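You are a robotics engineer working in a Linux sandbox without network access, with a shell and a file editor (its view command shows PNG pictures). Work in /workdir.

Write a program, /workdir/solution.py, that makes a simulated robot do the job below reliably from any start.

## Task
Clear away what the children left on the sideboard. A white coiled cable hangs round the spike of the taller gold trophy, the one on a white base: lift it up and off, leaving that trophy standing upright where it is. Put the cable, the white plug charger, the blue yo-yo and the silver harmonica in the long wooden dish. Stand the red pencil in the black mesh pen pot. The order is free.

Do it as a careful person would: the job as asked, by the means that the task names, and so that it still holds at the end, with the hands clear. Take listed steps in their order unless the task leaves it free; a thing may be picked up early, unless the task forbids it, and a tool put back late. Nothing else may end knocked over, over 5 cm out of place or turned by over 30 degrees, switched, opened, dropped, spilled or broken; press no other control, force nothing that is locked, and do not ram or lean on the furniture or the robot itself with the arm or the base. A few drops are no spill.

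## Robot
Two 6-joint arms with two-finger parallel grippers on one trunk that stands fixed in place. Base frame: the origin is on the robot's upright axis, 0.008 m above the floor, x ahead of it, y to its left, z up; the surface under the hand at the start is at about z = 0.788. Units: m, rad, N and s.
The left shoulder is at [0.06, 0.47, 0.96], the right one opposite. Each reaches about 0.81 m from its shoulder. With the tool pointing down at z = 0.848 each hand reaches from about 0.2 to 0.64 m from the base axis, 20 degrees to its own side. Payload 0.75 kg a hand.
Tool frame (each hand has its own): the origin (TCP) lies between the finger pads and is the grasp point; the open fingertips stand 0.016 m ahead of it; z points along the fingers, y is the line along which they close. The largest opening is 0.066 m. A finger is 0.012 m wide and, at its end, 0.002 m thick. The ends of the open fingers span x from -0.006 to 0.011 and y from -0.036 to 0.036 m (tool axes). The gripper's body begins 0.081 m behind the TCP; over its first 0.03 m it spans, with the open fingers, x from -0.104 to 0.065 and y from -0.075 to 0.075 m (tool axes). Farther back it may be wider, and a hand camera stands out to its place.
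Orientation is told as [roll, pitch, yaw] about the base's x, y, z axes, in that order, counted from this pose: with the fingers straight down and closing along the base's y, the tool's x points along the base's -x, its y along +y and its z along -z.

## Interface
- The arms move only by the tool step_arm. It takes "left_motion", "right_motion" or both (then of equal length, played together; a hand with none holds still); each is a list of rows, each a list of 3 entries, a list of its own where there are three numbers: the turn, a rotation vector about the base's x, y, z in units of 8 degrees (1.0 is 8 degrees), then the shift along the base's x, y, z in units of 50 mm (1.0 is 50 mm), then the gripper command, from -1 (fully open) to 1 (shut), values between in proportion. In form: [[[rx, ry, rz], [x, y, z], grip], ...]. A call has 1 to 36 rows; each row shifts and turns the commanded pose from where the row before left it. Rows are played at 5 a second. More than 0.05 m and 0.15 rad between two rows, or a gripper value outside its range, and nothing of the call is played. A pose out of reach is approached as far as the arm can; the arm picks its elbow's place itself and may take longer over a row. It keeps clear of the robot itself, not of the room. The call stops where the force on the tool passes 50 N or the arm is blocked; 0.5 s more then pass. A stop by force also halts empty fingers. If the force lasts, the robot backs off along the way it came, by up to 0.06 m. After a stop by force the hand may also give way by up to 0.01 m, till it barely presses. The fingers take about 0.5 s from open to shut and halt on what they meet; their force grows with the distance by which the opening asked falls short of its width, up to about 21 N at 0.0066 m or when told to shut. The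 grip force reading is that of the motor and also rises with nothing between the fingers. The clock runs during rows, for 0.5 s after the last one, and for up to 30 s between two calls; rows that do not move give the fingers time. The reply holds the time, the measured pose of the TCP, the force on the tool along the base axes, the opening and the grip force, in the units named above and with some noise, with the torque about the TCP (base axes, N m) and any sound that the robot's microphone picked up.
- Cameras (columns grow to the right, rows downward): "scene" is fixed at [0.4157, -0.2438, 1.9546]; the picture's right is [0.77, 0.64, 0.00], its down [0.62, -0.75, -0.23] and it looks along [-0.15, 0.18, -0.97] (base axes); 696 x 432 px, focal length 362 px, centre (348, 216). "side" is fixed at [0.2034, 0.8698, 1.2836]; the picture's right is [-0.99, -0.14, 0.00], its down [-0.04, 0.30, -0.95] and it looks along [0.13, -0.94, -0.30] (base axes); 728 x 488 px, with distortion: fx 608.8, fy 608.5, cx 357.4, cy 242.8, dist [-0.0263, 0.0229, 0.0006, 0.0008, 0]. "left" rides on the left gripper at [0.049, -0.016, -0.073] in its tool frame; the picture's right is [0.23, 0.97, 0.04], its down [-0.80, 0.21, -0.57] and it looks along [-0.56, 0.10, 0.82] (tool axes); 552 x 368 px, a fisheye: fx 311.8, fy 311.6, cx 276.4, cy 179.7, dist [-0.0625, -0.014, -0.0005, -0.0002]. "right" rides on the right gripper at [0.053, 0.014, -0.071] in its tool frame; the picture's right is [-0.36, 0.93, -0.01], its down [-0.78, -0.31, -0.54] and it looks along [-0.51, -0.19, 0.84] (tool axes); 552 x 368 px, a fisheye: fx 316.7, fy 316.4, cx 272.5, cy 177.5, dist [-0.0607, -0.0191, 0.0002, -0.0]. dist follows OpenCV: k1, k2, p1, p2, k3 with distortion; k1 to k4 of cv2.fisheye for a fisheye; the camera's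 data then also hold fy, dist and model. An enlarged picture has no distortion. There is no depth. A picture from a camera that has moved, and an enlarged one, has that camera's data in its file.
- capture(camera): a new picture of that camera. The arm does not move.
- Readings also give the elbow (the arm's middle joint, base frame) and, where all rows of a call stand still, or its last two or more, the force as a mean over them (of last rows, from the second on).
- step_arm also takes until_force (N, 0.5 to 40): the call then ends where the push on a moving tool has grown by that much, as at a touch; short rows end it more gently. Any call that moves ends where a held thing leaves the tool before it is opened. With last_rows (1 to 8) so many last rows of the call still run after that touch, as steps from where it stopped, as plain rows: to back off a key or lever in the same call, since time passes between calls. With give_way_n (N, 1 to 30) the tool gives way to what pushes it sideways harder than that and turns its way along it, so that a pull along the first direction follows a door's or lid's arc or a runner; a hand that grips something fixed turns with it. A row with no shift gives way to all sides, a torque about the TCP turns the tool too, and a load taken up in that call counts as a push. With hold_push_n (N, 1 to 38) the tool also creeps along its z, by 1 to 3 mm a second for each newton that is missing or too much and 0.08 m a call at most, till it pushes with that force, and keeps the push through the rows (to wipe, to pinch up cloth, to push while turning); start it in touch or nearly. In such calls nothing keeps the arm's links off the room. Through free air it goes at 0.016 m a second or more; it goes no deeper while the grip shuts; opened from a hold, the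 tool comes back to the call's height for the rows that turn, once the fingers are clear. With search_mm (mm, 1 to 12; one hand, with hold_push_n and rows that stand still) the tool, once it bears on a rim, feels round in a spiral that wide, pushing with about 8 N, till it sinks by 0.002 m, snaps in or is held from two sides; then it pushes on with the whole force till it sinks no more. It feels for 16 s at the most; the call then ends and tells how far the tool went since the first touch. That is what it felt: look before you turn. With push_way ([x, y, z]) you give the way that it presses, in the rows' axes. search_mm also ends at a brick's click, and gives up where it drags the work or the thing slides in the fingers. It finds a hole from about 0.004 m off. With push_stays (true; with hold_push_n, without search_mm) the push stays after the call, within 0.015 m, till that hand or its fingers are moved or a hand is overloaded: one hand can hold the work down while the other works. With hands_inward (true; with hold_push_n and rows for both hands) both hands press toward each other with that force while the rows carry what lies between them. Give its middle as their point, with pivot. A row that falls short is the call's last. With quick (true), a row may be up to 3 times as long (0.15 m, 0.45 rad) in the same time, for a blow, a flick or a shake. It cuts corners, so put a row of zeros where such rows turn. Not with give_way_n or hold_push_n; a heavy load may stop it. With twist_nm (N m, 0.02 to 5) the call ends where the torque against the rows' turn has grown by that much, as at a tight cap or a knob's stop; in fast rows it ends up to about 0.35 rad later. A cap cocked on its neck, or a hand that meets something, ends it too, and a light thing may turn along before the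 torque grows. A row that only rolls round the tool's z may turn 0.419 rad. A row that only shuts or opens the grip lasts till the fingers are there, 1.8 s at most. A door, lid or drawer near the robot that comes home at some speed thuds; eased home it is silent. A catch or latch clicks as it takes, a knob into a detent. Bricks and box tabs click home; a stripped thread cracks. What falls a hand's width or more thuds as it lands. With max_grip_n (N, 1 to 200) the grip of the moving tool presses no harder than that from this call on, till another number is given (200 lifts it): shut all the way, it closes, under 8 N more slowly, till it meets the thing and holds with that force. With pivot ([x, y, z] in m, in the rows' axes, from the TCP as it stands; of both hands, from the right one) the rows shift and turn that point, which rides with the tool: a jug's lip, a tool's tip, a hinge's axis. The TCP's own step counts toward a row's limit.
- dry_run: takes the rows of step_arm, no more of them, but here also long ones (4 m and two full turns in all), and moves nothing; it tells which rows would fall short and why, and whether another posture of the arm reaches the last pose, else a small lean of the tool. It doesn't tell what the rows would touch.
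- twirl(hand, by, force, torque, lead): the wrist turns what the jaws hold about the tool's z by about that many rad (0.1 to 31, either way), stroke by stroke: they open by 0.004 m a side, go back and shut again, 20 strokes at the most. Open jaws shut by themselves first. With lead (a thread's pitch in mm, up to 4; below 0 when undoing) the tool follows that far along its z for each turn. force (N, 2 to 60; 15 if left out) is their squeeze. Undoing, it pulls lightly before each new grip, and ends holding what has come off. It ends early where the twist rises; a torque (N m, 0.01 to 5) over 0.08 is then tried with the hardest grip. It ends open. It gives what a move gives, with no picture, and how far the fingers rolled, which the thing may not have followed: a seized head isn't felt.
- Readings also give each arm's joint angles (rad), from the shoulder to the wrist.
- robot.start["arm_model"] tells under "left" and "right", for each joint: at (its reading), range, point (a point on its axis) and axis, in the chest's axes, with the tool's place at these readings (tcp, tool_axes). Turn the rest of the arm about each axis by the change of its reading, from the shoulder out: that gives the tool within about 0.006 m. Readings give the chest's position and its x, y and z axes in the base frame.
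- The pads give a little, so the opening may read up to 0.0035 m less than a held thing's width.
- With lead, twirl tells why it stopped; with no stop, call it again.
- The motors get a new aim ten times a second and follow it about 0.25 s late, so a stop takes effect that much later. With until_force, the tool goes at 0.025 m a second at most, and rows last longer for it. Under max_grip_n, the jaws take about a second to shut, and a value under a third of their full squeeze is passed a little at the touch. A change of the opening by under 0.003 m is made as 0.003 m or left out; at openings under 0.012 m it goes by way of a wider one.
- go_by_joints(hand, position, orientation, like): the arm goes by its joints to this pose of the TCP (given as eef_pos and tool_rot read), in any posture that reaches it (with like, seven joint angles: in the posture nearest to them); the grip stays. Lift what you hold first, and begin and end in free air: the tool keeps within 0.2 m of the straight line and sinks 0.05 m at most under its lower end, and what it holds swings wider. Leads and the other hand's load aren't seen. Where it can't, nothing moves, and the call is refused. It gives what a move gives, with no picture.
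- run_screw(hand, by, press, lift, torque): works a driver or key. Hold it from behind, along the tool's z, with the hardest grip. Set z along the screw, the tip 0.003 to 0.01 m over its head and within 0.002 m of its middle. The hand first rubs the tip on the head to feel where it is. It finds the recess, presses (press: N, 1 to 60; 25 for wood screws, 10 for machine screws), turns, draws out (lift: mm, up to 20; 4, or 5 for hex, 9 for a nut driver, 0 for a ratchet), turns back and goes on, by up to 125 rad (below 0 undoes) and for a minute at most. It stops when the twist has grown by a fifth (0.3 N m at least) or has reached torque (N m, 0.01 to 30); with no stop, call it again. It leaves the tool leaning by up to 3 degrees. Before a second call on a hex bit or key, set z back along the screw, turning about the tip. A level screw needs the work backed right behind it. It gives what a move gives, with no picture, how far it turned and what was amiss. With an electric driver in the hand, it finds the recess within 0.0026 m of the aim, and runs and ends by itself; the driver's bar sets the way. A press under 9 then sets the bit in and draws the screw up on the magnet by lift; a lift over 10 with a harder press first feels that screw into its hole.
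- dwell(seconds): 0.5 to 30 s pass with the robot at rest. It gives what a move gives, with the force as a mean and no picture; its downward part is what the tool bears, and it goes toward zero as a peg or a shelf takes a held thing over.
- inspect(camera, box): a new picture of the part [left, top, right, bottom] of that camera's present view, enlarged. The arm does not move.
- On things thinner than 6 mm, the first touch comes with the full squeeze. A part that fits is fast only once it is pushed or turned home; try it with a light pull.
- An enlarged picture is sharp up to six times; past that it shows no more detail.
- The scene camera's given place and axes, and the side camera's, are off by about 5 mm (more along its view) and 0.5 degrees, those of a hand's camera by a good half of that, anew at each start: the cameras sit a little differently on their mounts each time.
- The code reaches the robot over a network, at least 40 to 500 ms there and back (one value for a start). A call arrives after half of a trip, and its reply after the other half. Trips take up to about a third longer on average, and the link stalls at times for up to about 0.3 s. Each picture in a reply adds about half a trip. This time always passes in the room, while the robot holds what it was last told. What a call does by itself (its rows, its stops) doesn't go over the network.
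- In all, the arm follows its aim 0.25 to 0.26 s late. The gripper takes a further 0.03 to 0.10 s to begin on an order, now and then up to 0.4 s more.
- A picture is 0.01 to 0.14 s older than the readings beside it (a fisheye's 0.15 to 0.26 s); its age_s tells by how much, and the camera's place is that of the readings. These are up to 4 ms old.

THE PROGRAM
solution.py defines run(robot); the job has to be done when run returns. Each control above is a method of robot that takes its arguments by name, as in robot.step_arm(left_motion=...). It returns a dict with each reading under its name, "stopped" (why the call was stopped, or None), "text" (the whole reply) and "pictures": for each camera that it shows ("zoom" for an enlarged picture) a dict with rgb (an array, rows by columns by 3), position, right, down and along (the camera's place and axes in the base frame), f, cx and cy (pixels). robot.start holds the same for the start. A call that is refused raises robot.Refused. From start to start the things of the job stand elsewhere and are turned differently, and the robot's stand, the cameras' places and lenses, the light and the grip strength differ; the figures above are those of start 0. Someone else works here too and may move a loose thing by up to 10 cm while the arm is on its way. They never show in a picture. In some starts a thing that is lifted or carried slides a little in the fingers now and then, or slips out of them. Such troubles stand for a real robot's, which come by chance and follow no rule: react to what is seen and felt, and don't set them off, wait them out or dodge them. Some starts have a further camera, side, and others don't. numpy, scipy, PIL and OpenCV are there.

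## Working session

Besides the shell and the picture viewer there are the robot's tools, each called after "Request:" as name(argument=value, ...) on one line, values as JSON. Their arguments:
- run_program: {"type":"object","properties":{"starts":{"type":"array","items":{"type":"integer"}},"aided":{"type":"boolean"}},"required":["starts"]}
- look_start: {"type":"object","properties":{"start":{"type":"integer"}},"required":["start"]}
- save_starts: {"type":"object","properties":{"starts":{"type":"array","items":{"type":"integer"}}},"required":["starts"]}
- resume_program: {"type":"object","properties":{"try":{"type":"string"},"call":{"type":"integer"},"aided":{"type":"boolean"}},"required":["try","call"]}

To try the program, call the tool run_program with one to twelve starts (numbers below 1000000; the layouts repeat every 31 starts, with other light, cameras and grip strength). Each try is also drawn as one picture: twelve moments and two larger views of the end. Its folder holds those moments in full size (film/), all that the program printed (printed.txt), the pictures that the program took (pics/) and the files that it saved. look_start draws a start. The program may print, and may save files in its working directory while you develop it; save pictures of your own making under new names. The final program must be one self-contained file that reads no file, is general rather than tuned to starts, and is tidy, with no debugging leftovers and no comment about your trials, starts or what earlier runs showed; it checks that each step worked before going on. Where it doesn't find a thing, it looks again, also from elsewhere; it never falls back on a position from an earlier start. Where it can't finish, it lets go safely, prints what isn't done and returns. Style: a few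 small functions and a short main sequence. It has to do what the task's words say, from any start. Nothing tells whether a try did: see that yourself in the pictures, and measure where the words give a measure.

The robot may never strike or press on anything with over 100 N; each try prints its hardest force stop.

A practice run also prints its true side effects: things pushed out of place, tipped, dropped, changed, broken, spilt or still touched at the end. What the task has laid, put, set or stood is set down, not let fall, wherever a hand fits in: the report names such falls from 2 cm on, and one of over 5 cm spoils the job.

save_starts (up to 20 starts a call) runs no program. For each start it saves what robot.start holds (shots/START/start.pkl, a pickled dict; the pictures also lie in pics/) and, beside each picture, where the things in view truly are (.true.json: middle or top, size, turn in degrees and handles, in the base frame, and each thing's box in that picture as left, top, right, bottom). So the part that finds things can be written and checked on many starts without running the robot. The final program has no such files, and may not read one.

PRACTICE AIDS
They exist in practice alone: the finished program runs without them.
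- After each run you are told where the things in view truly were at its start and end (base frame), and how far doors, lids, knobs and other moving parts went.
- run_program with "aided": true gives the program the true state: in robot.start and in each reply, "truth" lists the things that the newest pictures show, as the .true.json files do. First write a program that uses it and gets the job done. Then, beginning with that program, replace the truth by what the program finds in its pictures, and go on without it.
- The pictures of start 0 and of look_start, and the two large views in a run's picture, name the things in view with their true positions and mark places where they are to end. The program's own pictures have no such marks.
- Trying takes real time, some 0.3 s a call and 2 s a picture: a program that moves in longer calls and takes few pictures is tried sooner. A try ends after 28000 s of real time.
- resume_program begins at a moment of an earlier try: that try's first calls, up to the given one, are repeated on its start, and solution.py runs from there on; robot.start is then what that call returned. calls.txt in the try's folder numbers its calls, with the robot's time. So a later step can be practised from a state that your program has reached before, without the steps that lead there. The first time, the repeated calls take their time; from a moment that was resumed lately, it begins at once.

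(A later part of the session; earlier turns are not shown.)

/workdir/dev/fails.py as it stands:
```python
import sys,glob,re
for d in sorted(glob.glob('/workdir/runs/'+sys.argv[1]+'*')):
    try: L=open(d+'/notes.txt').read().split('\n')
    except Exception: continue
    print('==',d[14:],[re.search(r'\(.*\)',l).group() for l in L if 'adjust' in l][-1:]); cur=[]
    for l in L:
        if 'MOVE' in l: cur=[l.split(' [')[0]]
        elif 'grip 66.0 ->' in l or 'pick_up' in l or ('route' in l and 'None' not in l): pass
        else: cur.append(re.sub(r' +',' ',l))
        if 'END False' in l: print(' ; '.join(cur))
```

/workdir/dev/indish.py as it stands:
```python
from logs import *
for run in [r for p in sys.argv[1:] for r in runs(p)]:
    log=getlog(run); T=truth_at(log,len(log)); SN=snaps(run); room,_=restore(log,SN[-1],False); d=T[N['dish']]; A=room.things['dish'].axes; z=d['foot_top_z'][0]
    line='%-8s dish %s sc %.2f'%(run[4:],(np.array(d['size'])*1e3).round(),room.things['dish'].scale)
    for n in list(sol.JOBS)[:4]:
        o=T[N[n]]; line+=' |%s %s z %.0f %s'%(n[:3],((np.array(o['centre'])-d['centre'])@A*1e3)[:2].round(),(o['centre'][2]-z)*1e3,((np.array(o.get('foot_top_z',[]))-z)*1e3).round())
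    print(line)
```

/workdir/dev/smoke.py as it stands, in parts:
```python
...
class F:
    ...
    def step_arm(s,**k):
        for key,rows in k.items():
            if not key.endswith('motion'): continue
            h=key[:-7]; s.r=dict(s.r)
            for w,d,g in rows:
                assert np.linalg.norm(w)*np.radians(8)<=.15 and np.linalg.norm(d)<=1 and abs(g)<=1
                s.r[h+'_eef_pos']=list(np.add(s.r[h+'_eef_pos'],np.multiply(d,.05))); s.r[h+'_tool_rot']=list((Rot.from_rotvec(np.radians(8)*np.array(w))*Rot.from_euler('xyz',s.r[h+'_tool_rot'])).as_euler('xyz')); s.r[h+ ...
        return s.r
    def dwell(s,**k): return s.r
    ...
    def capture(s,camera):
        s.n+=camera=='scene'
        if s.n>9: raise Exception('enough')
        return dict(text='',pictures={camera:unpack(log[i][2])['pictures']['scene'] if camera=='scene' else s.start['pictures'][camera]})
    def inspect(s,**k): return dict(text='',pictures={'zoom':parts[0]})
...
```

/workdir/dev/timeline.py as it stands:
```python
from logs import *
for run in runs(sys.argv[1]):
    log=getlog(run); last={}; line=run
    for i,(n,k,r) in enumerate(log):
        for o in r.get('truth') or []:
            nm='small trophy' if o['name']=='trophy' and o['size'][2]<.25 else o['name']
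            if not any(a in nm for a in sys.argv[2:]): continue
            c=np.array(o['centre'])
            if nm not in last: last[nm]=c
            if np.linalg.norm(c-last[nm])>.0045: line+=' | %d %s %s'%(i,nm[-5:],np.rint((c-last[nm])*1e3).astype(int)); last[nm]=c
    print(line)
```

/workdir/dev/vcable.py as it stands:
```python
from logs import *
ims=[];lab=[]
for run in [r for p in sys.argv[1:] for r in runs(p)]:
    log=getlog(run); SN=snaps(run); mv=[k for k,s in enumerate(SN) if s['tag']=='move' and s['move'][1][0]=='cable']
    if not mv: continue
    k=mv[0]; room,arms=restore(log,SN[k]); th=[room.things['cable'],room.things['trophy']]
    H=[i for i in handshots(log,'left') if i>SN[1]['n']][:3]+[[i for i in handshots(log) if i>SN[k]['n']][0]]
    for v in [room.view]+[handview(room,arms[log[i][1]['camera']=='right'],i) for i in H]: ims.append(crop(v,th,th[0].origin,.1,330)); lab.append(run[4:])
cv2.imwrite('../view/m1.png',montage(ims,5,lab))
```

Request:
run_program(starts=[15,16,19,20,21,22,23,24,25,26,27,29], aided=true)

```text
start 15: the program ran to its end; ended at 527 s after 290 calls; force stops 0; side effects: none; picture: runs/010_start15/film.png
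truly, at the start (base frame, m): coiled cable middle [0.572, 0.379, 1.015], turned 101.0 degrees; carved wooden dish middle [0.63, -0.127, 0.825], turned 91.0 degrees; plug charger middle [0.452, 0.148, 0.815], turned 176.0 degrees; yo-yo middle [0.37, 0.25, 0.82], turned -137.0 degrees; harmonica middle [0.438, -0.245, 0.814], turned 9.0 degrees; coloured pencil middle [0.454, -0.006, 0.806], turned -86.0 degrees; pen pot middle [0.444, -0.358, 0.852], turned -30.0 degrees; trophy middle [0.571, 0.356, 0.961], turned 104.0 degrees; disc player power button middle [0.365, 0.547, 0.833], slid to -0.0 (shut 0.0, open 0.003); disc player play button middle [0.363, 0.582, 0.833], slid to -0.0 (shut 0.0, open 0.003); disc player eject button middle [0.357, 0.669, 0.833], slid to -0.0 (shut 0.0, open 0.003); disc player middle [0.467, 0.704, 0.831], turned -86.0 degrees
truly, at the end (base frame, m): coiled cable middle [0.621, -0.175, 0.842], turned 83.0 degrees; carved wooden dish middle [0.63, -0.127, 0.825], turned 91.0 degrees; plug charger middle [0.633, -0.12, 0.823], turned 152.0 degrees; yo-yo middle [0.632, -0.06, 0.829], turned 176.0 degrees; harmonica middle [0.627, -0.169, 0.826], turned 129.0 degrees; coloured pencil middle [0.452, -0.378, 0.878], turned 53.0 degrees; pen pot middle [0.444, -0.358, 0.852], turned -30.0 degrees; trophy middle [0.571, 0.357, 0.961], turned 104.0 degrees
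truly, parts that move: disc player power button slides from 0 (shut) to 3 (open) mm: -0 at the start, -0 to -0 on the way, -0 at the end; disc player play button slides from 0 (shut) to 3 (open) mm: -0 at the start, -0 to -0 on the way, -0 at the end; disc player eject button slides from 0 (shut) to 3 (open) mm: -0 at the start, -0 to -0 on the way, -0 at the end; sliding window catch slides from 0 (shut) to 20 (open) mm: 20 at the start, 20 to 20 on the way, 20 at the end; louvred window shutter slides from 0 (shut) to 560 (open) mm: 0 at the start, 0 to 0 on the way, 0 at the end; sideboard second sliding door slides from 0 (shut) to 580 (open) mm: 0 at the start, 0 to 0 on the way, 0 at the end
l:cab>tab l:yo->tab r:yo->dis r:cha>dis r:har>dis r:cab>dis r:pen>pen

start 16: the program ran to its end; ended at 504 s after 241 calls; force stops 0; side effects: none; picture: runs/010_start16/film.png
truly, at the start (base frame, m): coiled cable middle [0.442, 0.203, 1.012], turned -79.0 degrees; carved wooden dish middle [0.597, -0.226, 0.823], turned -74.0 degrees; plug charger middle [0.372, 0.035, 0.814], turned 169.0 degrees; yo-yo middle [0.353, 0.137, 0.82], turned 113.0 degrees; harmonica middle [0.334, -0.064, 0.811], turned 114.0 degrees; coloured pencil middle [0.477, -0.012, 0.804], turned -85.0 degrees; pen pot middle [0.402, -0.214, 0.85], turned -49.0 degrees; trophy middle [0.435, 0.241, 0.964], turned -79.0 degrees; disc player power button middle [0.379, 0.54, 0.831], slid to -0.0 (shut 0.0, open 0.003); disc player play button middle [0.377, 0.575, 0.831], slid to -0.0 (shut 0.0, open 0.003); disc player eject button middle [0.37, 0.662, 0.831], slid to -0.0 (shut 0.0, open 0.003); disc player middle [0.479, 0.699, 0.829], turned -85.0 degrees
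truly, at the end (base frame, m): coiled cable middle [0.608, -0.278, 0.838], turned 100.0 degrees; carved wooden dish middle [0.596, -0.227, 0.823], turned -74.0 degrees; plug charger middle [0.588, -0.218, 0.822], turned 144.0 degrees; yo-yo middle [0.575, -0.162, 0.828], turned 75.0 degrees; harmonica middle [0.605, -0.27, 0.82], turned 144.0 degrees; coloured pencil middle [0.403, -0.215, 0.88], turned -148.0 degrees; pen pot middle [0.402, -0.214, 0.85], turned -49.0 degrees; trophy middle [0.418, 0.247, 0.964], turned -54.0 degrees
truly, parts that move: disc player power button slides from 0 (shut) to 3 (open) mm: -0 at the start, -0 to -0 on the way, -0 at the end; disc player play button slides from 0 (shut) to 3 (open) mm: -0 at the start, -0 to -0 on the way, -0 at the end; disc player eject button slides from 0 (shut) to 3 (open) mm: -0 at the start, -0 to -0 on the way, -0 at the end; sliding window catch slides from 0 (shut) to 20 (open) mm: 20 at the start, 20 to 20 on the way, 20 at the end; sideboard second sliding door slides from 0 (shut) to 580 (open) mm: 0 at the start, 0 to 0 on the way, 0 at the end
l:cab>tab r:yo->dis r:cha>dis r:har>dis r:cab>dis r:pen>pen

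start 19: the program ran to its end; ended at 497 s after 244 calls; force stops 0; side effects: none; picture: runs/010_start19/film.png
truly, at the start (base frame, m): coiled cable middle [0.392, 0.275, 1.018], turned -138.0 degrees; carved wooden dish middle [0.587, -0.016, 0.826], turned -69.0 degrees; plug charger middle [0.433, 0.127, 0.816], turned -110.0 degrees; yo-yo middle [0.34, 0.177, 0.823], turned -115.0 degrees; harmonica middle [0.379, -0.035, 0.814], turned -169.0 degrees; coloured pencil middle [0.449, 0.071, 0.807], turned -85.0 degrees; pen pot middle [0.394, -0.248, 0.853], turned -39.0 degrees; trophy middle [0.409, 0.29, 0.963], turned -139.0 degrees; disc player power button middle [0.352, 0.623, 0.834], slid to -0.0 (shut 0.0, open 0.003); disc player play button middle [0.349, 0.658, 0.834], slid to -0.0 (shut 0.0, open 0.003); television middle [0.502, -0.779, 1.056], turned -85.0 degrees; framed certificate middle [0.606, 0.291, 0.929], turned -76.0 degrees; disc player eject button middle [0.342, 0.745, 0.834], slid to -0.0 (shut 0.0, open 0.003); trophy middle [0.647, 0.386, 0.899], turned -85.0 degrees
truly, at the end (base frame, m): coiled cable middle [0.6, -0.052, 0.841], turned -108.0 degrees; carved wooden dish middle [0.597, -0.018, 0.826], turned -79.0 degrees; plug charger middle [0.581, -0.018, 0.824], turned -150.0 degrees; yo-yo middle [0.589, 0.046, 0.831], turned 142.0 degrees; harmonica middle [0.608, -0.061, 0.822], turned -118.0 degrees; coloured pencil middle [0.384, -0.242, 0.871], turned 52.0 degrees; pen pot middle [0.394, -0.248, 0.853], turned -39.0 degrees; trophy middle [0.409, 0.289, 0.964], turned -139.0 degrees
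truly, parts that move: disc player power button slides from 0 (shut) to 3 (open) mm: -0 at the start, -0 to -0 on the way, -0 at the end; disc player play button slides from 0 (shut) to 3 (open) mm: -0 at the start, -0 to -0 on the way, -0 at the end; disc player eject button slides from 0 (shut) to 3 (open) mm: -0 at the start, -0 to -0 on the way, -0 at the end; sliding window catch slides from 0 (shut) to 20 (open) mm: 20 at the start, 20 to 20 on the way, 20 at the end; sideboard second sliding door slides from 0 (shut) to 580 (open) mm: 0 at the start, 0 to 0 on the way, 0 at the end
l:cab>tab l:yo->dis r:cha>dis r:har>dis r:cab>dis r:pen>pen

start 20: the program ran to its end; ended at 584 s after 283 calls; force stops 0; side effects: none; picture: runs/010_start20/film.png
truly, at the start (base frame, m): coiled cable middle [0.49, 0.377, 1.01], turned 80.0 degrees; carved wooden dish middle [0.7, -0.181, 0.814], turned -71.0 degrees; plug charger middle [0.549, 0.139, 0.804], turned -147.0 degrees; yo-yo middle [0.429, 0.09, 0.811], turned 26.0 degrees; harmonica middle [0.516, -0.151, 0.803], turned 138.0 degrees; coloured pencil middle [0.544, 0.03, 0.795], turned -92.0 degrees; pen pot middle [0.488, -0.339, 0.841], turned -68.0 degrees; trophy middle [0.488, 0.355, 0.955], turned 81.0 degrees; disc player power button middle [0.511, 0.59, 0.822], slid to -0.0 (shut 0.0, open 0.003); disc player play button middle [0.512, 0.625, 0.822], slid to -0.0 (shut 0.0, open 0.003); television middle [0.499, -0.821, 1.044], turned -92.0 degrees
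truly, at the end (base frame, m): coiled cable middle [0.703, -0.232, 0.83], turned 113.0 degrees; carved wooden dish middle [0.7, -0.181, 0.814], turned -71.0 degrees; plug charger middle [0.692, -0.177, 0.813], turned -159.0 degrees; yo-yo middle [0.671, -0.115, 0.819], turned 9.0 degrees; harmonica middle [0.714, -0.226, 0.811], turned 155.0 degrees; coloured pencil middle [0.487, -0.338, 0.871], turned 58.0 degrees; pen pot middle [0.488, -0.339, 0.841], turned -68.0 degrees; trophy middle [0.488, 0.355, 0.955], turned 82.0 degrees
truly, parts that move: disc player power button slides from 0 (shut) to 3 (open) mm: -0 at the start, -0 to -0 on the way, -0 at the end; disc player play button slides from 0 (shut) to 3 (open) mm: -0 at the start, -0 to -0 on the way, -0 at the end; disc player eject button slides from 0 (shut) to 3 (open) mm: -0 at the start, -0 to -0 on the way, -0 at the end; sliding window catch slides from 0 (shut) to 20 (open) mm: 20 at the start, 20 to 20 on the way, 20 at the end
l:cab>tab r:yo->dis l:cha>tab r:cha>dis r:har>dis r:cab>dis r:pen>pen

start 21: the program ran to its end; ended at 511 s after 277 calls; force stops 0; side effects: none; picture: runs/010_start21/film.png
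truly, at the start (base frame, m): coiled cable middle [0.553, 0.241, 1.022]; carved wooden dish middle [0.591, -0.173, 0.82], turned 105.0 degrees; plug charger middle [0.489, 0.15, 0.81], turned -58.0 degrees; yo-yo middle [0.366, 0.272, 0.817], turned 117.0 degrees; harmonica middle [0.289, -0.02, 0.809], turned 8.0 degrees; coloured pencil middle [0.443, 0.069, 0.801], turned -95.0 degrees; pen pot middle [0.325, -0.173, 0.846], turned -32.0 degrees; trophy middle [0.552, 0.25, 0.966], turned -88.0 degrees; disc player play button middle [0.445, 0.664, 0.827], slid to -0.0 (shut 0.0, open 0.003); disc player power button middle [0.442, 0.629, 0.827], slid to -0.0 (shut 0.0, open 0.003); disc player eject button middle [0.453, 0.751, 0.827], slid to -0.0 (shut 0.0, open 0.003)
truly, at the end (base frame, m): coiled cable middle [0.588, -0.198, 0.837]; carved wooden dish middle [0.59, -0.171, 0.82], turned 106.0 degrees; plug charger middle [0.593, -0.16, 0.819], turned 146.0 degrees; yo-yo middle [0.568, -0.105, 0.825], turned 28.0 degrees; harmonica middle [0.596, -0.22, 0.821], turned 134.0 degrees; coloured pencil middle [0.323, -0.184, 0.865], turned 10.0 degrees; pen pot middle [0.325, -0.173, 0.846], turned -32.0 degrees; trophy middle [0.552, 0.25, 0.966], turned -88.0 degrees
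truly, parts that move: disc player play button slides from 0 (shut) to 3 (open) mm: -0 at the start, -0 to -0 on the way, -0 at the end; disc player power button slides from 0 (shut) to 3 (open) mm: -0 at the start, -0 to -0 on the way, -0 at the end; disc player eject button slides from 0 (shut) to 3 (open) mm: -0 at the start, -0 to -0 on the way, -0 at the end; sliding window catch slides from 0 (shut) to 20 (open) mm: 20 at the start, 20 to 20 on the way, 20 at the end
l:cab>tab l:yo->dis l:cha>tab r:cha>dis r:har>dis r:cab>dis l:pen>pen

start 22: the program ran to its end; ended at 553 s after 311 calls; force stops 0; side effects: none; picture: runs/010_start22/film.png
truly, at the start (base frame, m): coiled cable middle [0.496, 0.17, 1.017]; carved wooden dish middle [0.569, -0.095, 0.822], turned -79.0 degrees; plug charger middle [0.399, 0.243, 0.81], turned -175.0 degrees; yo-yo middle [0.369, 0.076, 0.815], turned -18.0 degrees; harmonica middle [0.357, -0.119, 0.809], turned 136.0 degrees; coloured pencil middle [0.433, -0.004, 0.802], turned -88.0 degrees; pen pot middle [0.362, -0.256, 0.847], turned 132.0 degrees; trophy middle [0.505, 0.163, 0.962], turned 140.0 degrees; disc player eject button middle [0.36, 0.674, 0.828], slid to -0.0 (shut 0.0, open 0.003); disc player play button middle [0.362, 0.588, 0.828], slid to -0.0 (shut 0.0, open 0.003); disc player power button middle [0.364, 0.553, 0.828], slid to -0.0 (shut 0.0, open 0.003); disc tray middle [0.431, 0.775, 0.823], slid to 0.0 (shut 0.0, open 0.148); disc player middle [0.471, 0.706, 0.826], turned -88.0 degrees
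truly, at the end (base frame, m): coiled cable middle [0.563, -0.161, 0.836]; carved wooden dish middle [0.569, -0.095, 0.822], turned -79.0 degrees; plug charger middle [0.568, -0.087, 0.819], turned 114.0 degrees; yo-yo middle [0.54, -0.025, 0.825], turned -16.0 degrees; harmonica middle [0.575, -0.149, 0.822], turned 141.0 degrees; coloured pencil middle [0.366, -0.277, 0.864], turned -113.0 degrees; pen pot middle [0.361, -0.271, 0.847], turned 130.0 degrees; trophy middle [0.505, 0.163, 0.962], turned 140.0 degrees
truly, parts that move: disc player eject button slides from 0 (shut) to 3 (open) mm: -0 at the start, -0 to -0 on the way, -0 at the end; disc player play button slides from 0 (shut) to 3 (open) mm: -0 at the start, -0 to -0 on the way, -0 at the end; disc player power button slides from 0 (shut) to 3 (open) mm: -0 at the start, -0 to -0 on the way, -0 at the end; disc tray slides from 0 (shut) to 148 (open) mm: 0 at the start, 0 to 0 on the way, 0 at the end; sliding window catch slides from 0 (shut) to 20 (open) mm: 20 at the start, 20 to 20 on the way, 20 at the end
l:cab>tab r:yo->dis l:cha>tab FAIL l:cha>tab r:cha>dis r:har>dis r:cab>dis r:pen>pen r:pen>pen

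start 23: the program ran to its end; ended at 511 s after 255 calls; force stops 0; side effects: none; picture: runs/010_start23/film.png
truly, at the start (base frame, m): coiled cable middle [0.535, 0.233, 1.022]; carved wooden dish middle [0.514, -0.094, 0.816], turned -106.0 degrees; plug charger middle [0.425, 0.254, 0.804], turned 96.0 degrees; yo-yo middle [0.275, 0.139, 0.808], turned 56.0 degrees; harmonica middle [0.372, -0.062, 0.802], turned 62.0 degrees; coloured pencil middle [0.412, 0.014, 0.795], turned -93.0 degrees; pen pot middle [0.269, -0.091, 0.841], turned 134.0 degrees; trophy middle [0.53, 0.223, 0.964], turned 61.0 degrees; disc player eject button middle [0.397, 0.696, 0.822], slid to -0.0 (shut 0.0, open 0.003); disc player play button middle [0.392, 0.609, 0.822], slid to -0.0 (shut 0.0, open 0.003); disc player power button middle [0.39, 0.574, 0.822], slid to -0.0 (shut 0.0, open 0.003); disc tray middle [0.477, 0.79, 0.816], slid to 0.0 (shut 0.0, open 0.148); disc player middle [0.51, 0.718, 0.82], turned -93.0 degrees
truly, at the end (base frame, m): coiled cable middle [0.505, -0.155, 0.834]; carved wooden dish middle [0.516, -0.094, 0.816], turned -107.0 degrees; plug charger middle [0.508, -0.099, 0.813], turned -21.0 degrees; yo-yo middle [0.535, -0.024, 0.818], turned -95.0 degrees; harmonica middle [0.518, -0.156, 0.819], turned 57.0 degrees; coloured pencil middle [0.273, -0.098, 0.86], turned -179.0 degrees; pen pot middle [0.262, -0.092, 0.841], turned 135.0 degrees; trophy middle [0.531, 0.224, 0.965], turned 60.0 degrees
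truly, parts that move: disc player eject button slides from 0 (shut) to 3 (open) mm: -0 at the start, -0 to -0 on the way, -0 at the end; disc player play button slides from 0 (shut) to 3 (open) mm: -0 at the start, -0 to -0 on the way, -0 at the end; disc player power button slides from 0 (shut) to 3 (open) mm: -0 at the start, -0 to -0 on the way, -0 at the end; disc tray slides from 0 (shut) to 148 (open) mm: 0 at the start, 0 to 0 on the way, 0 at the end; sliding window catch slides from 0 (shut) to 20 (open) mm: 20 at the start, 20 to 20 on the way, 20 at the end
l:cab>tab l:yo->dis l:cha>dis FAIL l:cha>dis r:har>dis r:cab>dis r:pen>pen

start 24: the program ran to its end; ended at 578 s after 273 calls; force stops 0; side effects: none; picture: runs/010_start24/film.png
truly, at the start (base frame, m): coiled cable middle [0.417, 0.331, 0.997], turned -109.0 degrees; carved wooden dish middle [0.644, -0.186, 0.812], turned -107.0 degrees; plug charger middle [0.516, 0.199, 0.8], turned -63.0 degrees; yo-yo middle [0.369, 0.067, 0.807], turned -59.0 degrees; harmonica middle [0.421, -0.079, 0.799], turned -27.0 degrees; coloured pencil middle [0.462, 0.0, 0.791], turned -85.0 degrees; pen pot middle [0.384, -0.219, 0.837], turned 132.0 degrees; trophy middle [0.438, 0.364, 0.95], turned -113.0 degrees; disc player power button middle [0.359, 0.551, 0.818], slid to -0.0 (shut 0.0, open 0.003); disc player play button middle [0.355, 0.586, 0.818], slid to -0.0 (shut 0.0, open 0.003); disc player eject button middle [0.347, 0.672, 0.818], slid to -0.0 (shut 0.0, open 0.003); disc player middle [0.456, 0.711, 0.816], turned -85.0 degrees
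truly, at the end (base frame, m): coiled cable middle [0.629, -0.236, 0.827], turned 63.0 degrees; carved wooden dish middle [0.644, -0.186, 0.812], turned -107.0 degrees; plug charger middle [0.632, -0.175, 0.809], turned -170.0 degrees; yo-yo middle [0.662, -0.11, 0.816], turned -123.0 degrees; harmonica middle [0.633, -0.242, 0.808], turned -134.0 degrees; coloured pencil middle [0.389, -0.208, 0.855], turned 174.0 degrees; pen pot middle [0.385, -0.218, 0.837], turned 132.0 degrees; trophy middle [0.437, 0.364, 0.95], turned -111.0 degrees
truly, parts that move: disc player power button slides from 0 (shut) to 3 (open) mm: -0 at the start, -0 to -0 on the way, -0 at the end; disc player play button slides from 0 (shut) to 3 (open) mm: -0 at the start, -0 to -0 on the way, -0 at the end; disc player eject button slides from 0 (shut) to 3 (open) mm: -0 at the start, -0 to -0 on the way, -0 at the end; disc tray slides from 0 (shut) to 148 (open) mm: 0 at the start, 0 to 0 on the way, 0 at the end; sliding window catch slides from 0 (shut) to 20 (open) mm: 20 at the start, 20 to 20 on the way, 20 at the end
l:cab>tab r:yo->dis l:cha>tab r:cha>dis r:har>dis r:cab>dis r:pen>pen

start 25: the program ran to its end; ended at 542 s after 286 calls; force stops 0; side effects: none; picture: runs/010_start25/film.png
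truly, at the start (base frame, m): coiled cable middle [0.523, 0.37, 1.017]; carved wooden dish middle [0.526, -0.211, 0.814], turned 152.0 degrees; plug charger middle [0.443, 0.203, 0.801], turned 58.0 degrees; yo-yo middle [0.296, 0.103, 0.806], turned 127.0 degrees; harmonica middle [0.274, -0.149, 0.799], turned 78.0 degrees; coloured pencil middle [0.438, -0.034, 0.792], turned -95.0 degrees; pen pot middle [0.361, -0.398, 0.838], turned -123.0 degrees; trophy middle [0.517, 0.362, 0.96], turned 49.0 degrees; disc player eject button middle [0.442, 0.648, 0.819], slid to -0.0 (shut 0.0, open 0.003); disc tray middle [0.524, 0.739, 0.813], slid to 0.0 (shut 0.0, open 0.148); disc player middle [0.555, 0.666, 0.817], turned -95.0 degrees
truly, at the end (base frame, m): coiled cable middle [0.553, -0.227, 0.828]; carved wooden dish middle [0.526, -0.211, 0.814], turned 152.0 degrees; plug charger middle [0.515, -0.206, 0.811], turned 82.0 degrees; yo-yo middle [0.465, -0.175, 0.815], turned 94.0 degrees; harmonica middle [0.579, -0.235, 0.812], turned 128.0 degrees; coloured pencil middle [0.362, -0.387, 0.857], turned 11.0 degrees; pen pot middle [0.361, -0.398, 0.838], turned -123.0 degrees; trophy middle [0.517, 0.362, 0.96], turned 49.0 degrees
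truly, parts that move: disc player eject button slides from 0 (shut) to 3 (open) mm: -0 at the start, -0 to -0 on the way, -0 at the end; disc tray slides from 0 (shut) to 148 (open) mm: 0 at the start, 0 to 0 on the way, 0 at the end; disc player power button slides from 0 (shut) to 3 (open) mm: -0 at the start, -0 to -0 on the way, -0 at the end; disc player play button slides from 0 (shut) to 3 (open) mm: -0 at the start, -0 to -0 on the way, -0 at the end; sliding window catch slides from 0 (shut) to 20 (open) mm: 20 at the start, 20 to 20 on the way, 20 at the end; sideboard second sliding door slides from 0 (shut) to 580 (open) mm: 0 at the start, 0 to 0 on the way, 0 at the end
l:cab>tab r:yo->dis l:cha>tab r:cha>dis r:har>dis r:cab>dis r:pen>pen

start 26: the program ran to its end; ended at 499 s after 243 calls; force stops 0; side effects: none; picture: runs/010_start26/film.png
truly, at the start (base frame, m): coiled cable middle [0.445, 0.265, 1.013]; carved wooden dish middle [0.493, -0.161, 0.821], turned -103.0 degrees; plug charger middle [0.332, 0.117, 0.807], turned 157.0 degrees; yo-yo middle [0.249, 0.088, 0.815], turned 72.0 degrees; harmonica middle [0.288, -0.077, 0.805], turned -5.0 degrees; coloured pencil middle [0.398, 0.035, 0.799], turned -89.0 degrees; pen pot middle [0.322, -0.249, 0.844], turned -17.0 degrees; trophy middle [0.44, 0.271, 0.959], turned -66.0 degrees; framed certificate middle [0.577, 0.2, 0.925], turned -120.0 degrees
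truly, at the end (base frame, m): coiled cable middle [0.491, -0.222, 0.831]; carved wooden dish middle [0.494, -0.162, 0.821], turned -102.0 degrees; plug charger middle [0.499, -0.149, 0.817], turned 135.0 degrees; yo-yo middle [0.504, -0.087, 0.824], turned 38.0 degrees; harmonica middle [0.477, -0.215, 0.815], turned -68.0 degrees; coloured pencil middle [0.332, -0.268, 0.87], turned 12.0 degrees; pen pot middle [0.322, -0.249, 0.844], turned -17.0 degrees; trophy middle [0.44, 0.271, 0.959], turned -66.0 degrees
truly, parts that move: disc player power button slides from 0 (shut) to 3 (open) mm: -0 at the start, -0 to -0 on the way, -0 at the end; sliding window catch slides from 0 (shut) to 20 (open) mm: 20 at the start, 20 to 20 on the way, 20 at the end; disc player play button slides from 0 (shut) to 3 (open) mm: -0 at the start, -0 to -0 on the way, -0 at the end; sideboard second sliding door slides from 0 (shut) to 580 (open) mm: 0 at the start, 0 to 0 on the way, 0 at the end
l:cab>tab r:yo->dis r:cha>dis r:har>dis r:cab>dis r:pen>pen

start 27: the program ran to its end; ended at 499 s after 257 calls; force stops 0; side effects: none; picture: runs/010_start27/film.png
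truly, at the start (base frame, m): coiled cable middle [0.501, 0.36, 1.011], turned 109.0 degrees; carved wooden dish middle [0.528, -0.207, 0.821], turned -80.0 degrees; plug charger middle [0.308, 0.024, 0.81], turned 64.0 degrees; yo-yo middle [0.334, 0.266, 0.815], turned -143.0 degrees; harmonica middle [0.311, -0.07, 0.808], turned -132.0 degrees; coloured pencil middle [0.418, -0.009, 0.801], turned -91.0 degrees; pen pot middle [0.33, -0.313, 0.847], turned 41.0 degrees; trophy middle [0.505, 0.345, 0.956], turned 109.0 degrees; disc player power button middle [0.378, 0.55, 0.828], slid to -0.0 (shut 0.0, open 0.003); disc player play button middle [0.379, 0.585, 0.828], slid to -0.0 (shut 0.0, open 0.003); disc player eject button middle [0.381, 0.672, 0.828], slid to -0.0 (shut 0.0, open 0.003); disc player middle [0.494, 0.697, 0.826], turned -91.0 degrees
truly, at the end (base frame, m): coiled cable middle [0.535, -0.234, 0.836], turned -61.0 degrees; carved wooden dish middle [0.526, -0.203, 0.821], turned -80.0 degrees; plug charger middle [0.523, -0.19, 0.819], turned 78.0 degrees; yo-yo middle [0.506, -0.13, 0.824], turned 106.0 degrees; harmonica middle [0.546, -0.25, 0.817], turned 75.0 degrees; coloured pencil middle [0.331, -0.323, 0.866], turned 170.0 degrees; pen pot middle [0.33, -0.313, 0.847], turned 41.0 degrees; trophy middle [0.505, 0.345, 0.956], turned 109.0 degrees
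truly, parts that move: disc player power button slides from 0 (shut) to 3 (open) mm: -0 at the start, -0 to -0 on the way, -0 at the end; disc player play button slides from 0 (shut) to 3 (open) mm: -0 at the start, -0 to -0 on the way, -0 at the end; disc player eject button slides from 0 (shut) to 3 (open) mm: -0 at the start, -0 to -0 on the way, -0 at the end; sliding window catch slides from 0 (shut) to 20 (open) mm: 20 at the start, 20 to 20 on the way, 20 at the end; sideboard second sliding door slides from 0 (shut) to 580 (open) mm: 0 at the start, 0 to 0 on the way, 0 at the end
l:cab>tab l:yo->dis r:cha>dis FAIL r:cha>dis r:har>dis r:cab>dis r:pen>pen

start 29: the program ran to its end; ended at 486 s after 241 calls; force stops 0; side effects: none; picture: runs/010_start29/film.png
truly, at the start (base frame, m): coiled cable middle [0.388, 0.211, 1.006], turned -168.0 degrees; carved wooden dish middle [0.652, -0.126, 0.815], turned 90.0 degrees; plug charger middle [0.476, 0.048, 0.8], turned -58.0 degrees; yo-yo middle [0.375, 0.031, 0.808], turned 1.0 degrees; harmonica middle [0.316, -0.009, 0.8], turned -64.0 degrees; coloured pencil middle [0.455, -0.033, 0.793], turned -84.0 degrees; pen pot middle [0.349, -0.224, 0.838], turned 136.0 degrees; trophy middle [0.413, 0.215, 0.95], turned -169.0 degrees; disc player power button middle [0.345, 0.517, 0.819], slid to -0.0 (shut 0.0, open 0.003); disc player play button middle [0.341, 0.552, 0.819], slid to -0.0 (shut 0.0, open 0.003); disc player eject button middle [0.332, 0.638, 0.819], slid to -0.0 (shut 0.0, open 0.003); disc player middle [0.441, 0.678, 0.817], turned -84.0 degrees
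truly, at the end (base frame, m): coiled cable middle [0.642, -0.165, 0.829], turned -111.0 degrees; carved wooden dish middle [0.651, -0.126, 0.815], turned 90.0 degrees; plug charger middle [0.65, -0.119, 0.81], turned -166.0 degrees; yo-yo middle [0.637, -0.044, 0.817], turned -11.0 degrees; harmonica middle [0.655, -0.179, 0.81], turned -137.0 degrees; coloured pencil middle [0.346, -0.214, 0.857], turned -170.0 degrees; pen pot middle [0.349, -0.224, 0.838], turned 136.0 degrees; trophy middle [0.412, 0.215, 0.95], turned -168.0 degrees
truly, parts that move: disc player power button slides from 0 (shut) to 3 (open) mm: -0 at the start, -0 to -0 on the way, -0 at the end; disc player play button slides from 0 (shut) to 3 (open) mm: -0 at the start, -0 to -0 on the way, -0 at the end; disc player eject button slides from 0 (shut) to 3 (open) mm: -0 at the start, -0 to -0 on the way, -0 at the end; disc tray slides from 0 (shut) to 148 (open) mm: 0 at the start, 0 to 0 on the way, 0 at the end; sliding window catch slides from 0 (shut) to 20 (open) mm: 20 at the start, 20 to 20 on the way, 20 at the end; sideboard second sliding door slides from 0 (shut) to 580 (open) mm: 0 at the start, 0 to 0 on the way, 0 at the end
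l:cab>tab r:yo->dis r:cha>dis r:har>dis r:cab>dis r:pen>pen
```

```bash
cd /workdir/dev && python3 timeline.py 010 trophy dish pot && python3 fails.py 010 | cut -c1-700 && grep -h LIFTED ../runs/010*/notes.txt && python3 indish.py 010 | cut -c1-8,36-
```

```text
010_start15
010_start16 | 77 rophy [-11  -2   1] | 78 rophy [-6  8 -1]
010_start19 | 227  dish [ 7 -1  0]
010_start20
010_start21
010_start22 | 272 n pot [ 0 -5  0] | 273 n pot [ -1 -10   0]
010_start23 | 239 n pot [-7 -2  0]
010_start24
010_start25
010_start26
010_start27
010_start29
== 010_start15 ['(67, np.float64(0.51))']
== 010_start16 ['(69, np.float64(0.52))']
== 010_start19 ['(66, np.float64(0.63))']
== 010_start20 ['(70, np.float64(0.66))']
== 010_start21 ['(57, np.float64(0.81))']
== 010_start22 ['(60, np.float64(0.55))']
[128 254.1] MOVE left charger table 3.5 ; [132 269.3] MISSED charger ; [132 269.3] END False hover fix [0. 0. 0.] 0.86
== 010_start23 ['(65, np.float64(0.71))']
[127 284.6] MOVE left charger dish 6.4 ; [131 301.4] MISSED charger ; [131 301.4] END False hover fix [0. 0. 0.] 0.83
== 010_start24 ['(63, np.float64(0.52))']
== 010_start25 ['(65, np.float64(0.77))']
== 010_start26 ['(72, np.float64(0.84))']
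== 010_start27 ['(74, np.float64(0.62))']
[128 284.0] MOVE right charger dish 0.9 ; [133 298.8] MISSED charger ; [133 298.8] END False hover fix [0. 0. 0.] 0.91
== 010_start29 ['(76, np.float64(0.61))']
[86 204.6] LIFTED centre over tip [-2. 23. 43.]
[83 214.8] LIFTED centre over tip [ 21. -25.  42.]
[82 197.3] LIFTED centre over tip [-19.  -4.  37.]
[87 228.2] LIFTED centre over tip [-1. 24. 54.]
[91 197.1] LIFTED centre over tip [-10. -16.  44.]
[85 193.6] LIFTED centre over tip [-14.   6.  35.]
[84 214.2] LIFTED centre over tip [-2. 13. 46.]
[81 201.1] LIFTED centre over tip [ -8. -22.  45.]
[86 203.0] LIFTED centre over tip [ 3.  7. 56.]
[81 213.4] LIFTED centre over tip [12. -8. 49.]
[84 201.4] LIFTED centre over tip [-14.  15.  41.]
[83 192.4] LIFTED centre over tip [-18.  -6.  47.]
start15 .94 |yo- [67. -4.] z 26 [ 8. 43.] |cha [ 7. -3.] z 20 [ 8. 32.] |har [-42.   4.] z 23 [ 8. 37.] |cab [-48.  10.] z 39 [16. 61.]
start16 .94 |yo- [68.  2.] z 27 [ 8. 47.] |cha [11.  5.] z 21 [ 8. 34.] |har [-44.   3.] z 19 [ 8. 29.] |cab [-52.   3.] z 37 [22. 51.]
start19 .93 |yo- [64. -5.] z 27 [ 8. 46.] |cha [ 3. 16.] z 20 [ 8. 32.] |har [-44.  -2.] z 18 [ 8. 28.] |cab [-34.   4.] z 37 [27. 46.]
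start20 .94 |yo- [72.  5.] z 27 [ 8. 46.] |cha [6. 6.] z 21 [ 8. 34.] |har [-47.   2.] z 19 [ 8. 30.] |cab [-49.  14.] z 38 [17. 58.]
start21 .96 |yo- [69.  4.] z 28 [ 9. 48.] |cha [10. -6.] z 22 [ 9. 35.] |har [-49.   7.] z 24 [ 9. 39.] |cab [-25.   9.] z 40 []
start22 .02 |yo- [74. 15.] z 27 [ 9. 44.] |cha [ 8. -1.] z 21 [ 9. 33.] |har [-54.   4.] z 24 [ 9. 38.] |cab [-64.  18.] z 38 []
start23 .03 |yo- [72.  2.] z 26 [ 9. 42.] |cha [-7.  6.] z 21 [ 9. 33.] |har [-59. -20.] z 27 [ 9. 45.] |cab [-62.  -7.] z 42 []
start24 .03 |yo- [78.  5.] z 28 [ 9. 47.] |cha [ 7. 15.] z 21 [ 9. 34.] |har [-57.  -6.] z 20 [ 9. 31.] |cab [-52.  -0.] z 39 [31. 48.]
start25 .05 |yo- [71. -4.] z 26 [ 9. 43.] |cha [12.  1.] z 22 [ 9. 34.] |har [-58.  -3.] z 23 [ 9. 37.] |cab [-31.   2.] z 39 []
start26 .07 |yo- [75.  6.] z 29 [10. 49.] |cha [14. -2.] z 22 [10. 33.] |har [-55.   5.] z 20 [10. 30.] |cab [-59. -10.] z 36 []
start27 .95 |yo- [75.  7.] z 26 [ 9. 43.] |cha [13.  1.] z 21 [ 9. 33.] |har [-50. -11.] z 19 [ 9. 29.] |cab [-32.  -3.] z 38 [29. 47.]
start29 .08 |yo- [82. 14.] z 28 [10. 47.] |cha [7. 1.] z 21 [10. 33.] |har [-53.  -4.] z 21 [10. 32.] |cab [-39.   9.] z 40 [32. 48.]
```

```bash
cd /workdir/runs && awk '/^\[6[0-9] /,/^\[8[5-9] /' 010_start16/notes.txt | cut -c1-220 | head -24; echo; awk '/MOVE right pencil/,0' 010_start19/notes.txt | cut -c1-200 | head -14; echo; awk '/MOVE right pencil/,0' 010_start22/notes.txt | grep -v route| cut -c1-220; echo;  awk '/MOVE right pencil/,0' 010_start23/notes.txt | cut -c1-200
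```

```text
[61 165.7] route ('left', 2) cpu 0.0
[65 173.7] study_trophy True cpu 2.9
[65 173.7] plan left cable dish 51.8 cpu 3.2
[65 173.7] plan right cable dish 1715.7 cpu 0.7
[65 173.7] plan left cable table 7.8 cpu 3.3
[65 173.7] plan right cable table 1975.8 cpu 0.5
[65 173.7] MOVE left cable table 7.8 [1.92, -0.04, 1.0, -0.01, -0.0, -0.07, 0.13, 0.04, -0.16, -0.18, -0.23, -0.45, -0.12, 0.13, -2.31]
[66 185.7]   grip 66.0 -> 65.9
[66 185.7] route ('left', 2) cpu 0.0
[71 197.2] still_there trophy True
[72 200.0]   grip 23.5 -> 23.7
[76 204.9]   slide True [-0.5 -0.7  2.1] [ 13.4 -22.3   1.9] w 23.7
[77 206.3]   grip 0.0 -> 9.6
[78 207.9]   slide True [-0.1 -0.9 -0. ] [ 12.1 -19.1   2.6] w 9.6
[81 213.4]   slide True [ 0.1 -0.  -0.1] [-12.2  18.  -14.7] w 9.6
[81 213.4] pick_up True cpu 1.2
[83 214.8] LIFTED centre over tip [ 21. -25.  42.]
[83 214.8] route ('left', None) cpu 2.2
[83 214.8] route ('left', 2) cpu 0.2
[89 229.5]   slide True [1.  1.  0.5] [ 1.  -4.6  4.5] w 9.6

[215 444.5] MOVE right pencil pen pot 2.4 [3.84, 0.79, 0.63, 0.01, -0.0, -0.0, -0.03, 0.0, -0.04, -0.29, -0.14, -0.2, 0.02, 0.02, -0.92]
[216 453.9]   grip 66.0 -> 65.3
[216 453.9] route ('right', 1) cpu 0.0
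[220 461.3]   grip 21.1 -> 20.7
[224 465.9]   slide True [1.1 1.5 2.2] [0.4 3.1 2.9] w 20.7
[225 467.2]   grip 0.0 -> 6.5
[226 468.5]   slide True [-0.9  0.3  1.1] [-3.  -7.9 -8.2] w 6.5
[227 470.0]   slide True [-0.1  1.2 -3. ] [-15.7 -34.   -3.2] w 6.5
[227 470.0] pick_up True cpu 0.2
[227 470.0] route ('right', 2) cpu 0.0
[232 481.3] still_there pen pot True
[236 488.6]   slide True [ 0.5 -0.3  0.3] [2.8 3.3 6.6] w 6.5
[237 489.9]   grip 20.5 -> 20.4
[238 492.0]   slide True [-0.7 -0.4 -0.9] [ 0.  -3.4 -9.7] w 20.4

[252 453.2] MOVE right pencil pen pot 2.5 [2.56, 0.86, 0.46, -0.01, -0.02, 0.03, -0.0, -0.03, 0.06, 0.23, -0.89, -0.57, -0.05, 0.01, 1.31]
[253 462.2]   grip 66.0 -> 65.9
[257 468.9]   grip 21.1 -> 20.9
[261 472.9]   slide True [-0.4  1.9  3. ] [-12.9 -19.9   3.7] w 20.5
[262 474.1]   grip 0.0 -> 6.5
[263 475.3]   slide True [ 0.3  0.  -2.7] [13.4 22.  -6.6] w 6.3
[264 476.9]   slide True [-2.1  0.6 -1.6] [ 1.3  2.4 -8.8] w 5.9
[264 476.9] pick_up True cpu 0.2
[269 487.5] still_there pen pot True
[273 494.1]   slide True [-0.5  0.9  2.2] [ 2.9 -0.7  9.4] w 5.9
[274 495.7]   grip 19.9 -> 19.8
[275 497.7]   slide True [-1.6  0.1 -3.6] [ -0.1   3.  -11.2] w 19.8
[275 497.7] set_down True cpu 1.2
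[275 497.7] END True hover fix [ 7.4 -0.7  0. ] 0.86
[282 506.6] SURVEY  |dish 0.77 -2 -1 |pen  0.74 -4 1 |cabl* 0.75 8 -20 |trop 0.60 0 3 |yo-y* 0.93 -1 -1 |penc 0.89 -2 2 |harm* 0.95 -3 -2 |char* 0.77 -0 -3
[282 506.6] plan left pencil pen pot 2752.8 cpu 0.3
[282 506.6] plan right pencil pen pot 2.2 cpu 2.1
[282 506.6] MOVE right pencil pen pot 2.2 [0.97, -0.61, 0.36, 0.11, 0.01, -0.02, -0.03, -0.01, -0.01, -0.47, -0.09, -0.45, 0.05, 0.03, 2.1]
[283 513.4]   grip 66.0 -> 65.9
[287 521.7]   grip 21.2 -> 21.3
[291 525.6]   slide True [0.6 1.4 3.2] [11.9 10.9 15.5] w 21.1
[292 526.8]   grip 0.0 -> 6.5
[293 528.0]   slide True [ 1.2 -0.1 -2.6] [-0.5  0.3 -8.3] w 6.5
[294 529.7]   slide True [-0.5  0.3 -0.8] [ 1.3  1.9 -9.1] w 6.5
[294 529.7] pick_up True cpu 0.2
[299 539.4] still_there pen pot True
[303 545.7]   slide True [ 1.9 -0.2  8.1] [ 1.1  3.  12. ] w 5.9
[304 546.9]   grip 19.9 -> 19.9
[305 548.9]   slide True [ 0.4 -0.2 -1.6] [-0.4 -3.5 -7.9] w 19.9
[305 548.9] set_down True cpu 1.1
[305 548.9] END True hover fix [2.7 0.2 0. ] 0.86
[311 552.7] SURVEY  |dish 0.77 -2 -1 |pen  0.74 -4 1 |cabl* 0.74 8 -20 |trop 0.60 0 3 |yo-y* 0.93 -1 -1 |penc* 0.00 -1 7 |harm* 0.95 -3 -2 |char* 0.77 -1 -3

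[225 456.0] MOVE right pencil pen pot 2.9 [2.7, 0.85, 0.26, -0.04, -0.0, 0.01, -0.03, -0.04, -0.0, -0.26, 0.04, -0.12, -0.12, -0.06, 2.03]
[226 465.9]   grip 66.0 -> 66.0
[226 465.9] route ('right', 1) cpu 0.0
[230 473.2]   grip 21.2 -> 21.6
[234 477.7]   slide True [0.1 0.8 2.9] [-0.3  1.5  7.8] w 21.2
[235 479.0]   grip 0.0 -> 6.4
[236 480.4]   slide True [1.1 1.1 2.4] [-1.4 -0.8 -8. ] w 5.8
[237 481.9]   slide True [-0.8  0.7 -0.3] [-0.2 -1.4 -8.6] w 5.8
[237 481.9] pick_up True cpu 0.2
[237 481.9] route ('right', 2) cpu 0.2
[242 491.1] still_there pen pot True
[246 498.3]   slide True [-0.6  0.2  1.3] [3.2 0.5 7.9] w 5.8
[247 499.6]   grip 19.8 -> 19.8
[248 501.6]   slide True [ 1.2 -0.9 -1.5] [-1.6  0.8 -8.1] w 19.8
[248 501.6] set_down True cpu 1.1
[248 501.6] END True hover fix [ 8.8 -1.4  0. ] 0.92
[248 501.6] route ('right', 2) cpu 0.0
[255 509.5] SURVEY  |dish 0.79 4 2 |pen  0.71 4 -1 |cabl* 0.80 -1 -15 |trop 0.69 2 3 |yo-y* 0.87 3 2 |penc* 0.00 1 5 |harm* 0.93 2 4 |char* 0.66 3 5
```

```bash
cd /workdir/dev && python3 vcable.py 010_start16 && python3 timeline.py 010_start16 cable troph | cut -c1-400; python3 timeline.py 010_start19 penc dish;  python3 timeline.py 010_start22 penc pot; python3 timeline.py 010_start23 penc pot
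```

```text
010_start16 | 77 rophy [-11  -2   1] | 78 cable [ 0 19 26] | 78 rophy [-6  8 -1] | 79 cable [ 0  0 43] | 80 cable [-2  0 45] | 81 cable [-1  0 43] | 84 cable [  75 -102  -16] | 85 cable [ -66 -214 -306] | 86 cable [ 2 -1 -7] | 87 cable [ 0  0 -9] | 88 cable [ 0 -1 -7] | 89 cable [ 2  1 -9] | 90 cable [ 0 -1 -8] | 193 cable [-1  0 24] | 194 cable [-2 -1 34] | 195 cable [ 43 -38  38] | 196 cable [ 1
010_start19 | 226 encil [-4  0 17] | 227  dish [ 7 -1  0] | 227 encil [ 1  2 32] | 228 encil [ -15 -280  145] | 229 encil [-32 -49   3] | 233 encil [  0   2 -30] | 234 encil [  0  -3 -29] | 235 encil [  0   1 -29] | 236 encil [  1   1 -28] | 237 encil [-16  13 -17]
010_start22 | 233 encil [0 6 0] | 263 encil [-1  0 13] | 264 encil [-5  1 29] | 265 encil [  38 -100  193] | 266 encil [ -98 -140  -37] | 270 encil [  1  -1 -26] | 271 encil [ -2   2 -31] | 272 encil [  1   1 -26] | 272 n pot [ 0 -5  0] | 273 encil [  2   8 -20] | 273 n pot [ -1 -10   0] | 274 encil [-35  60 -95] | 293 encil [ 0 -1 18] | 294 encil [-3  2 38] | 295 encil [-47 -60 129] | 296 encil [ 69 -42  -4] | 300 encil [  0   0 -27] | 301 encil [  1   0 -30] | 302 encil [  0  -1 -30] | 303 encil [  3   0 -19] | 304 encil [  9  -8 -13]
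010_start23 | 236 encil [ 0  1 16] | 237 encil [-4  0 29] | 238 encil [-53 -82 127] | 239 encil [-96 -14  15] | 239 n pot [-7 -2  0] | 243 encil [  1   0 -28] | 244 encil [ -1   2 -30] | 245 encil [  0  -1 -27] | 246 encil [  0   1 -27] | 247 encil [ 14 -19 -10]
```

View /workdir/view/m1.png

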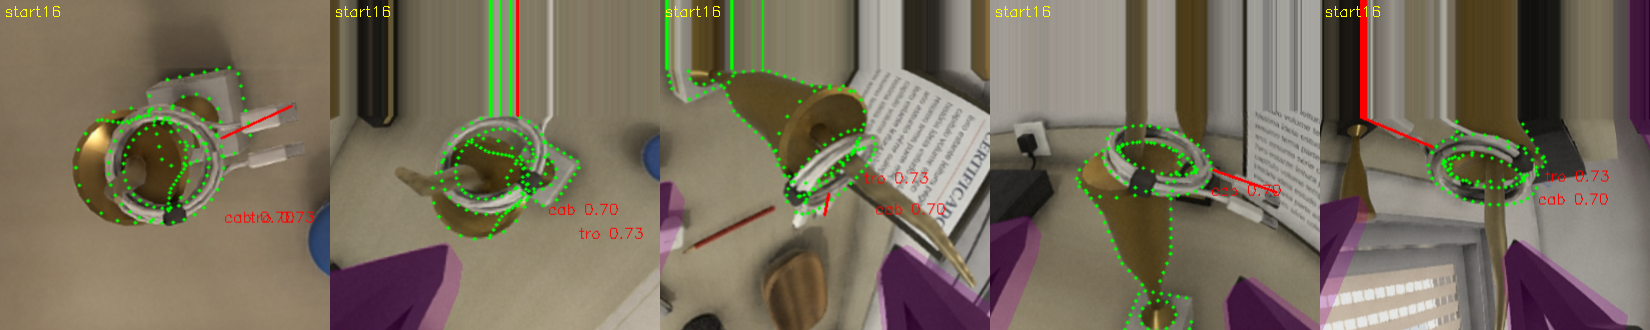

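```bash
cd /workdir && sed -n 74,79p runs/010_start16/calls.txt | cut -c1-150; cat > dev/probe_grip.py <<'E'
import numpy as np, cv2
def px(p,X):
    d=np.array(X)-p['position']; c=np.array([d@p['right'],d@p['down'],d@p['along']]); return c[:2]/c[2]*p['f']+[p['cx'],p['cy']],p['f']/c[2]
def shots(robot,X,side,half=.07):
    out=[]
    for cam in ('scene','side'):
        try: p=robot.capture(camera=cam)['pictures'][cam]
        except Exception: continue
        c,k=px(p,X); z=robot.inspect(camera=cam,box=[float(v) for v in (*(c-half*k*np.array([1.5,1])),*(c+half*k*np.array([1.5,1])))])['pictures']['zoom']['rgb']
        out.append(cv2.resize(z,(552,368)))
    r=robot.capture(camera=side); out.append(r['pictures'][side]['rgb'])
    print([(o['name'],o['centre'],o.get('yaw'),o.get('tilt')) for o in r.get('truth') or [] if o['name'] in('trophy','coiled cable')])
    return np.hstack(out)[:,:,::-1]
def run(robot):
    X=robot.start['left_eef_pos']; a=shots(robot,X,'left')
    robot.step_arm(left_motion=[[[0,0,0],[0,0,0],1]]*2); robot.dwell(seconds=.5)
    cv2.imwrite('probe.png',np.vstack([a,shots(robot,X,'left')]))
E
cp dev/probe_grip.py solution.py
```

```text
74 202.4 s step_arm
75 203.7 s step_arm
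76 204.9 s step_arm
77 206.3 s step_arm
78 207.9 s step_arm
79 209.8 s step_arm
```

Request:
resume_program(try="010_start16", call=76, aided=true)

```text
start 16: the program ran to its end; ended at 213 s after 12 calls; force stops 0; side effects: top drawer usb cable is still touched; picture: runs/011_start16/film.png
truly, at the start (base frame, m): coiled cable middle [0.442, 0.203, 1.012], turned -79.0 degrees; carved wooden dish middle [0.597, -0.226, 0.823], turned -74.0 degrees; plug charger middle [0.372, 0.035, 0.814], turned 169.0 degrees; yo-yo middle [0.353, 0.137, 0.82], turned 113.0 degrees; harmonica middle [0.334, -0.064, 0.811], turned 114.0 degrees; coloured pencil middle [0.477, -0.012, 0.804], turned -85.0 degrees; pen pot middle [0.402, -0.214, 0.85], turned -49.0 degrees; trophy middle [0.435, 0.241, 0.964], turned -79.0 degrees; disc player power button middle [0.379, 0.54, 0.831], slid to -0.0 (shut 0.0, open 0.003); disc player play button middle [0.377, 0.575, 0.831], slid to -0.0 (shut 0.0, open 0.003); disc player eject button middle [0.37, 0.662, 0.831], slid to -0.0 (shut 0.0, open 0.003); disc player middle [0.479, 0.699, 0.829], turned -85.0 degrees
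truly, at the end (base frame, m): coiled cable middle [0.442, 0.204, 1.013], turned -60.0 degrees; carved wooden dish middle [0.597, -0.226, 0.823], turned -74.0 degrees; plug charger middle [0.372, 0.035, 0.814], turned 169.0 degrees; yo-yo middle [0.353, 0.137, 0.82], turned 113.0 degrees; harmonica middle [0.334, -0.064, 0.811], turned 114.0 degrees; coloured pencil middle [0.477, -0.012, 0.804], turned -85.0 degrees; pen pot middle [0.402, -0.214, 0.85], turned -49.0 degrees; trophy middle [0.425, 0.239, 0.965], turned -61.0 degrees; framed certificate middle [0.667, 0.143, 0.925], turned -118.0 degrees; trophy middle [0.675, 0.303, 0.898], turned -85.0 degrees; disc player power button middle [0.379, 0.54, 0.831], slid to -0.0 (shut 0.0, open 0.003); disc player play button middle [0.377, 0.575, 0.831], slid to -0.0 (shut 0.0, open 0.003)
truly, parts that move: disc player power button slides from 0 (shut) to 3 (open) mm: -0 at the start, -0 to -0 on the way, -0 at the end; disc player play button slides from 0 (shut) to 3 (open) mm: -0 at the start, -0 to -0 on the way, -0 at the end; disc player eject button slides from 0 (shut) to 3 (open) mm: -0 at the start, -0 to -0 on the way, -0 at the end
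[('coiled cable', [0.443, 0.205, 1.012], -78.0, 26), ('trophy', [0.435, 0.241, 0.964], -79.0, 0), ('trophy', [0.675, 0.303, 0.898], -85.0, 0)]
[('coiled cable', [0.442, 0.204, 1.013], -60.0, 28), ('trophy', [0.425, 0.239, 0.965], -61.0, 2), ('trophy', [0.675, 0.303, 0.898], -85.0, 0)]
```

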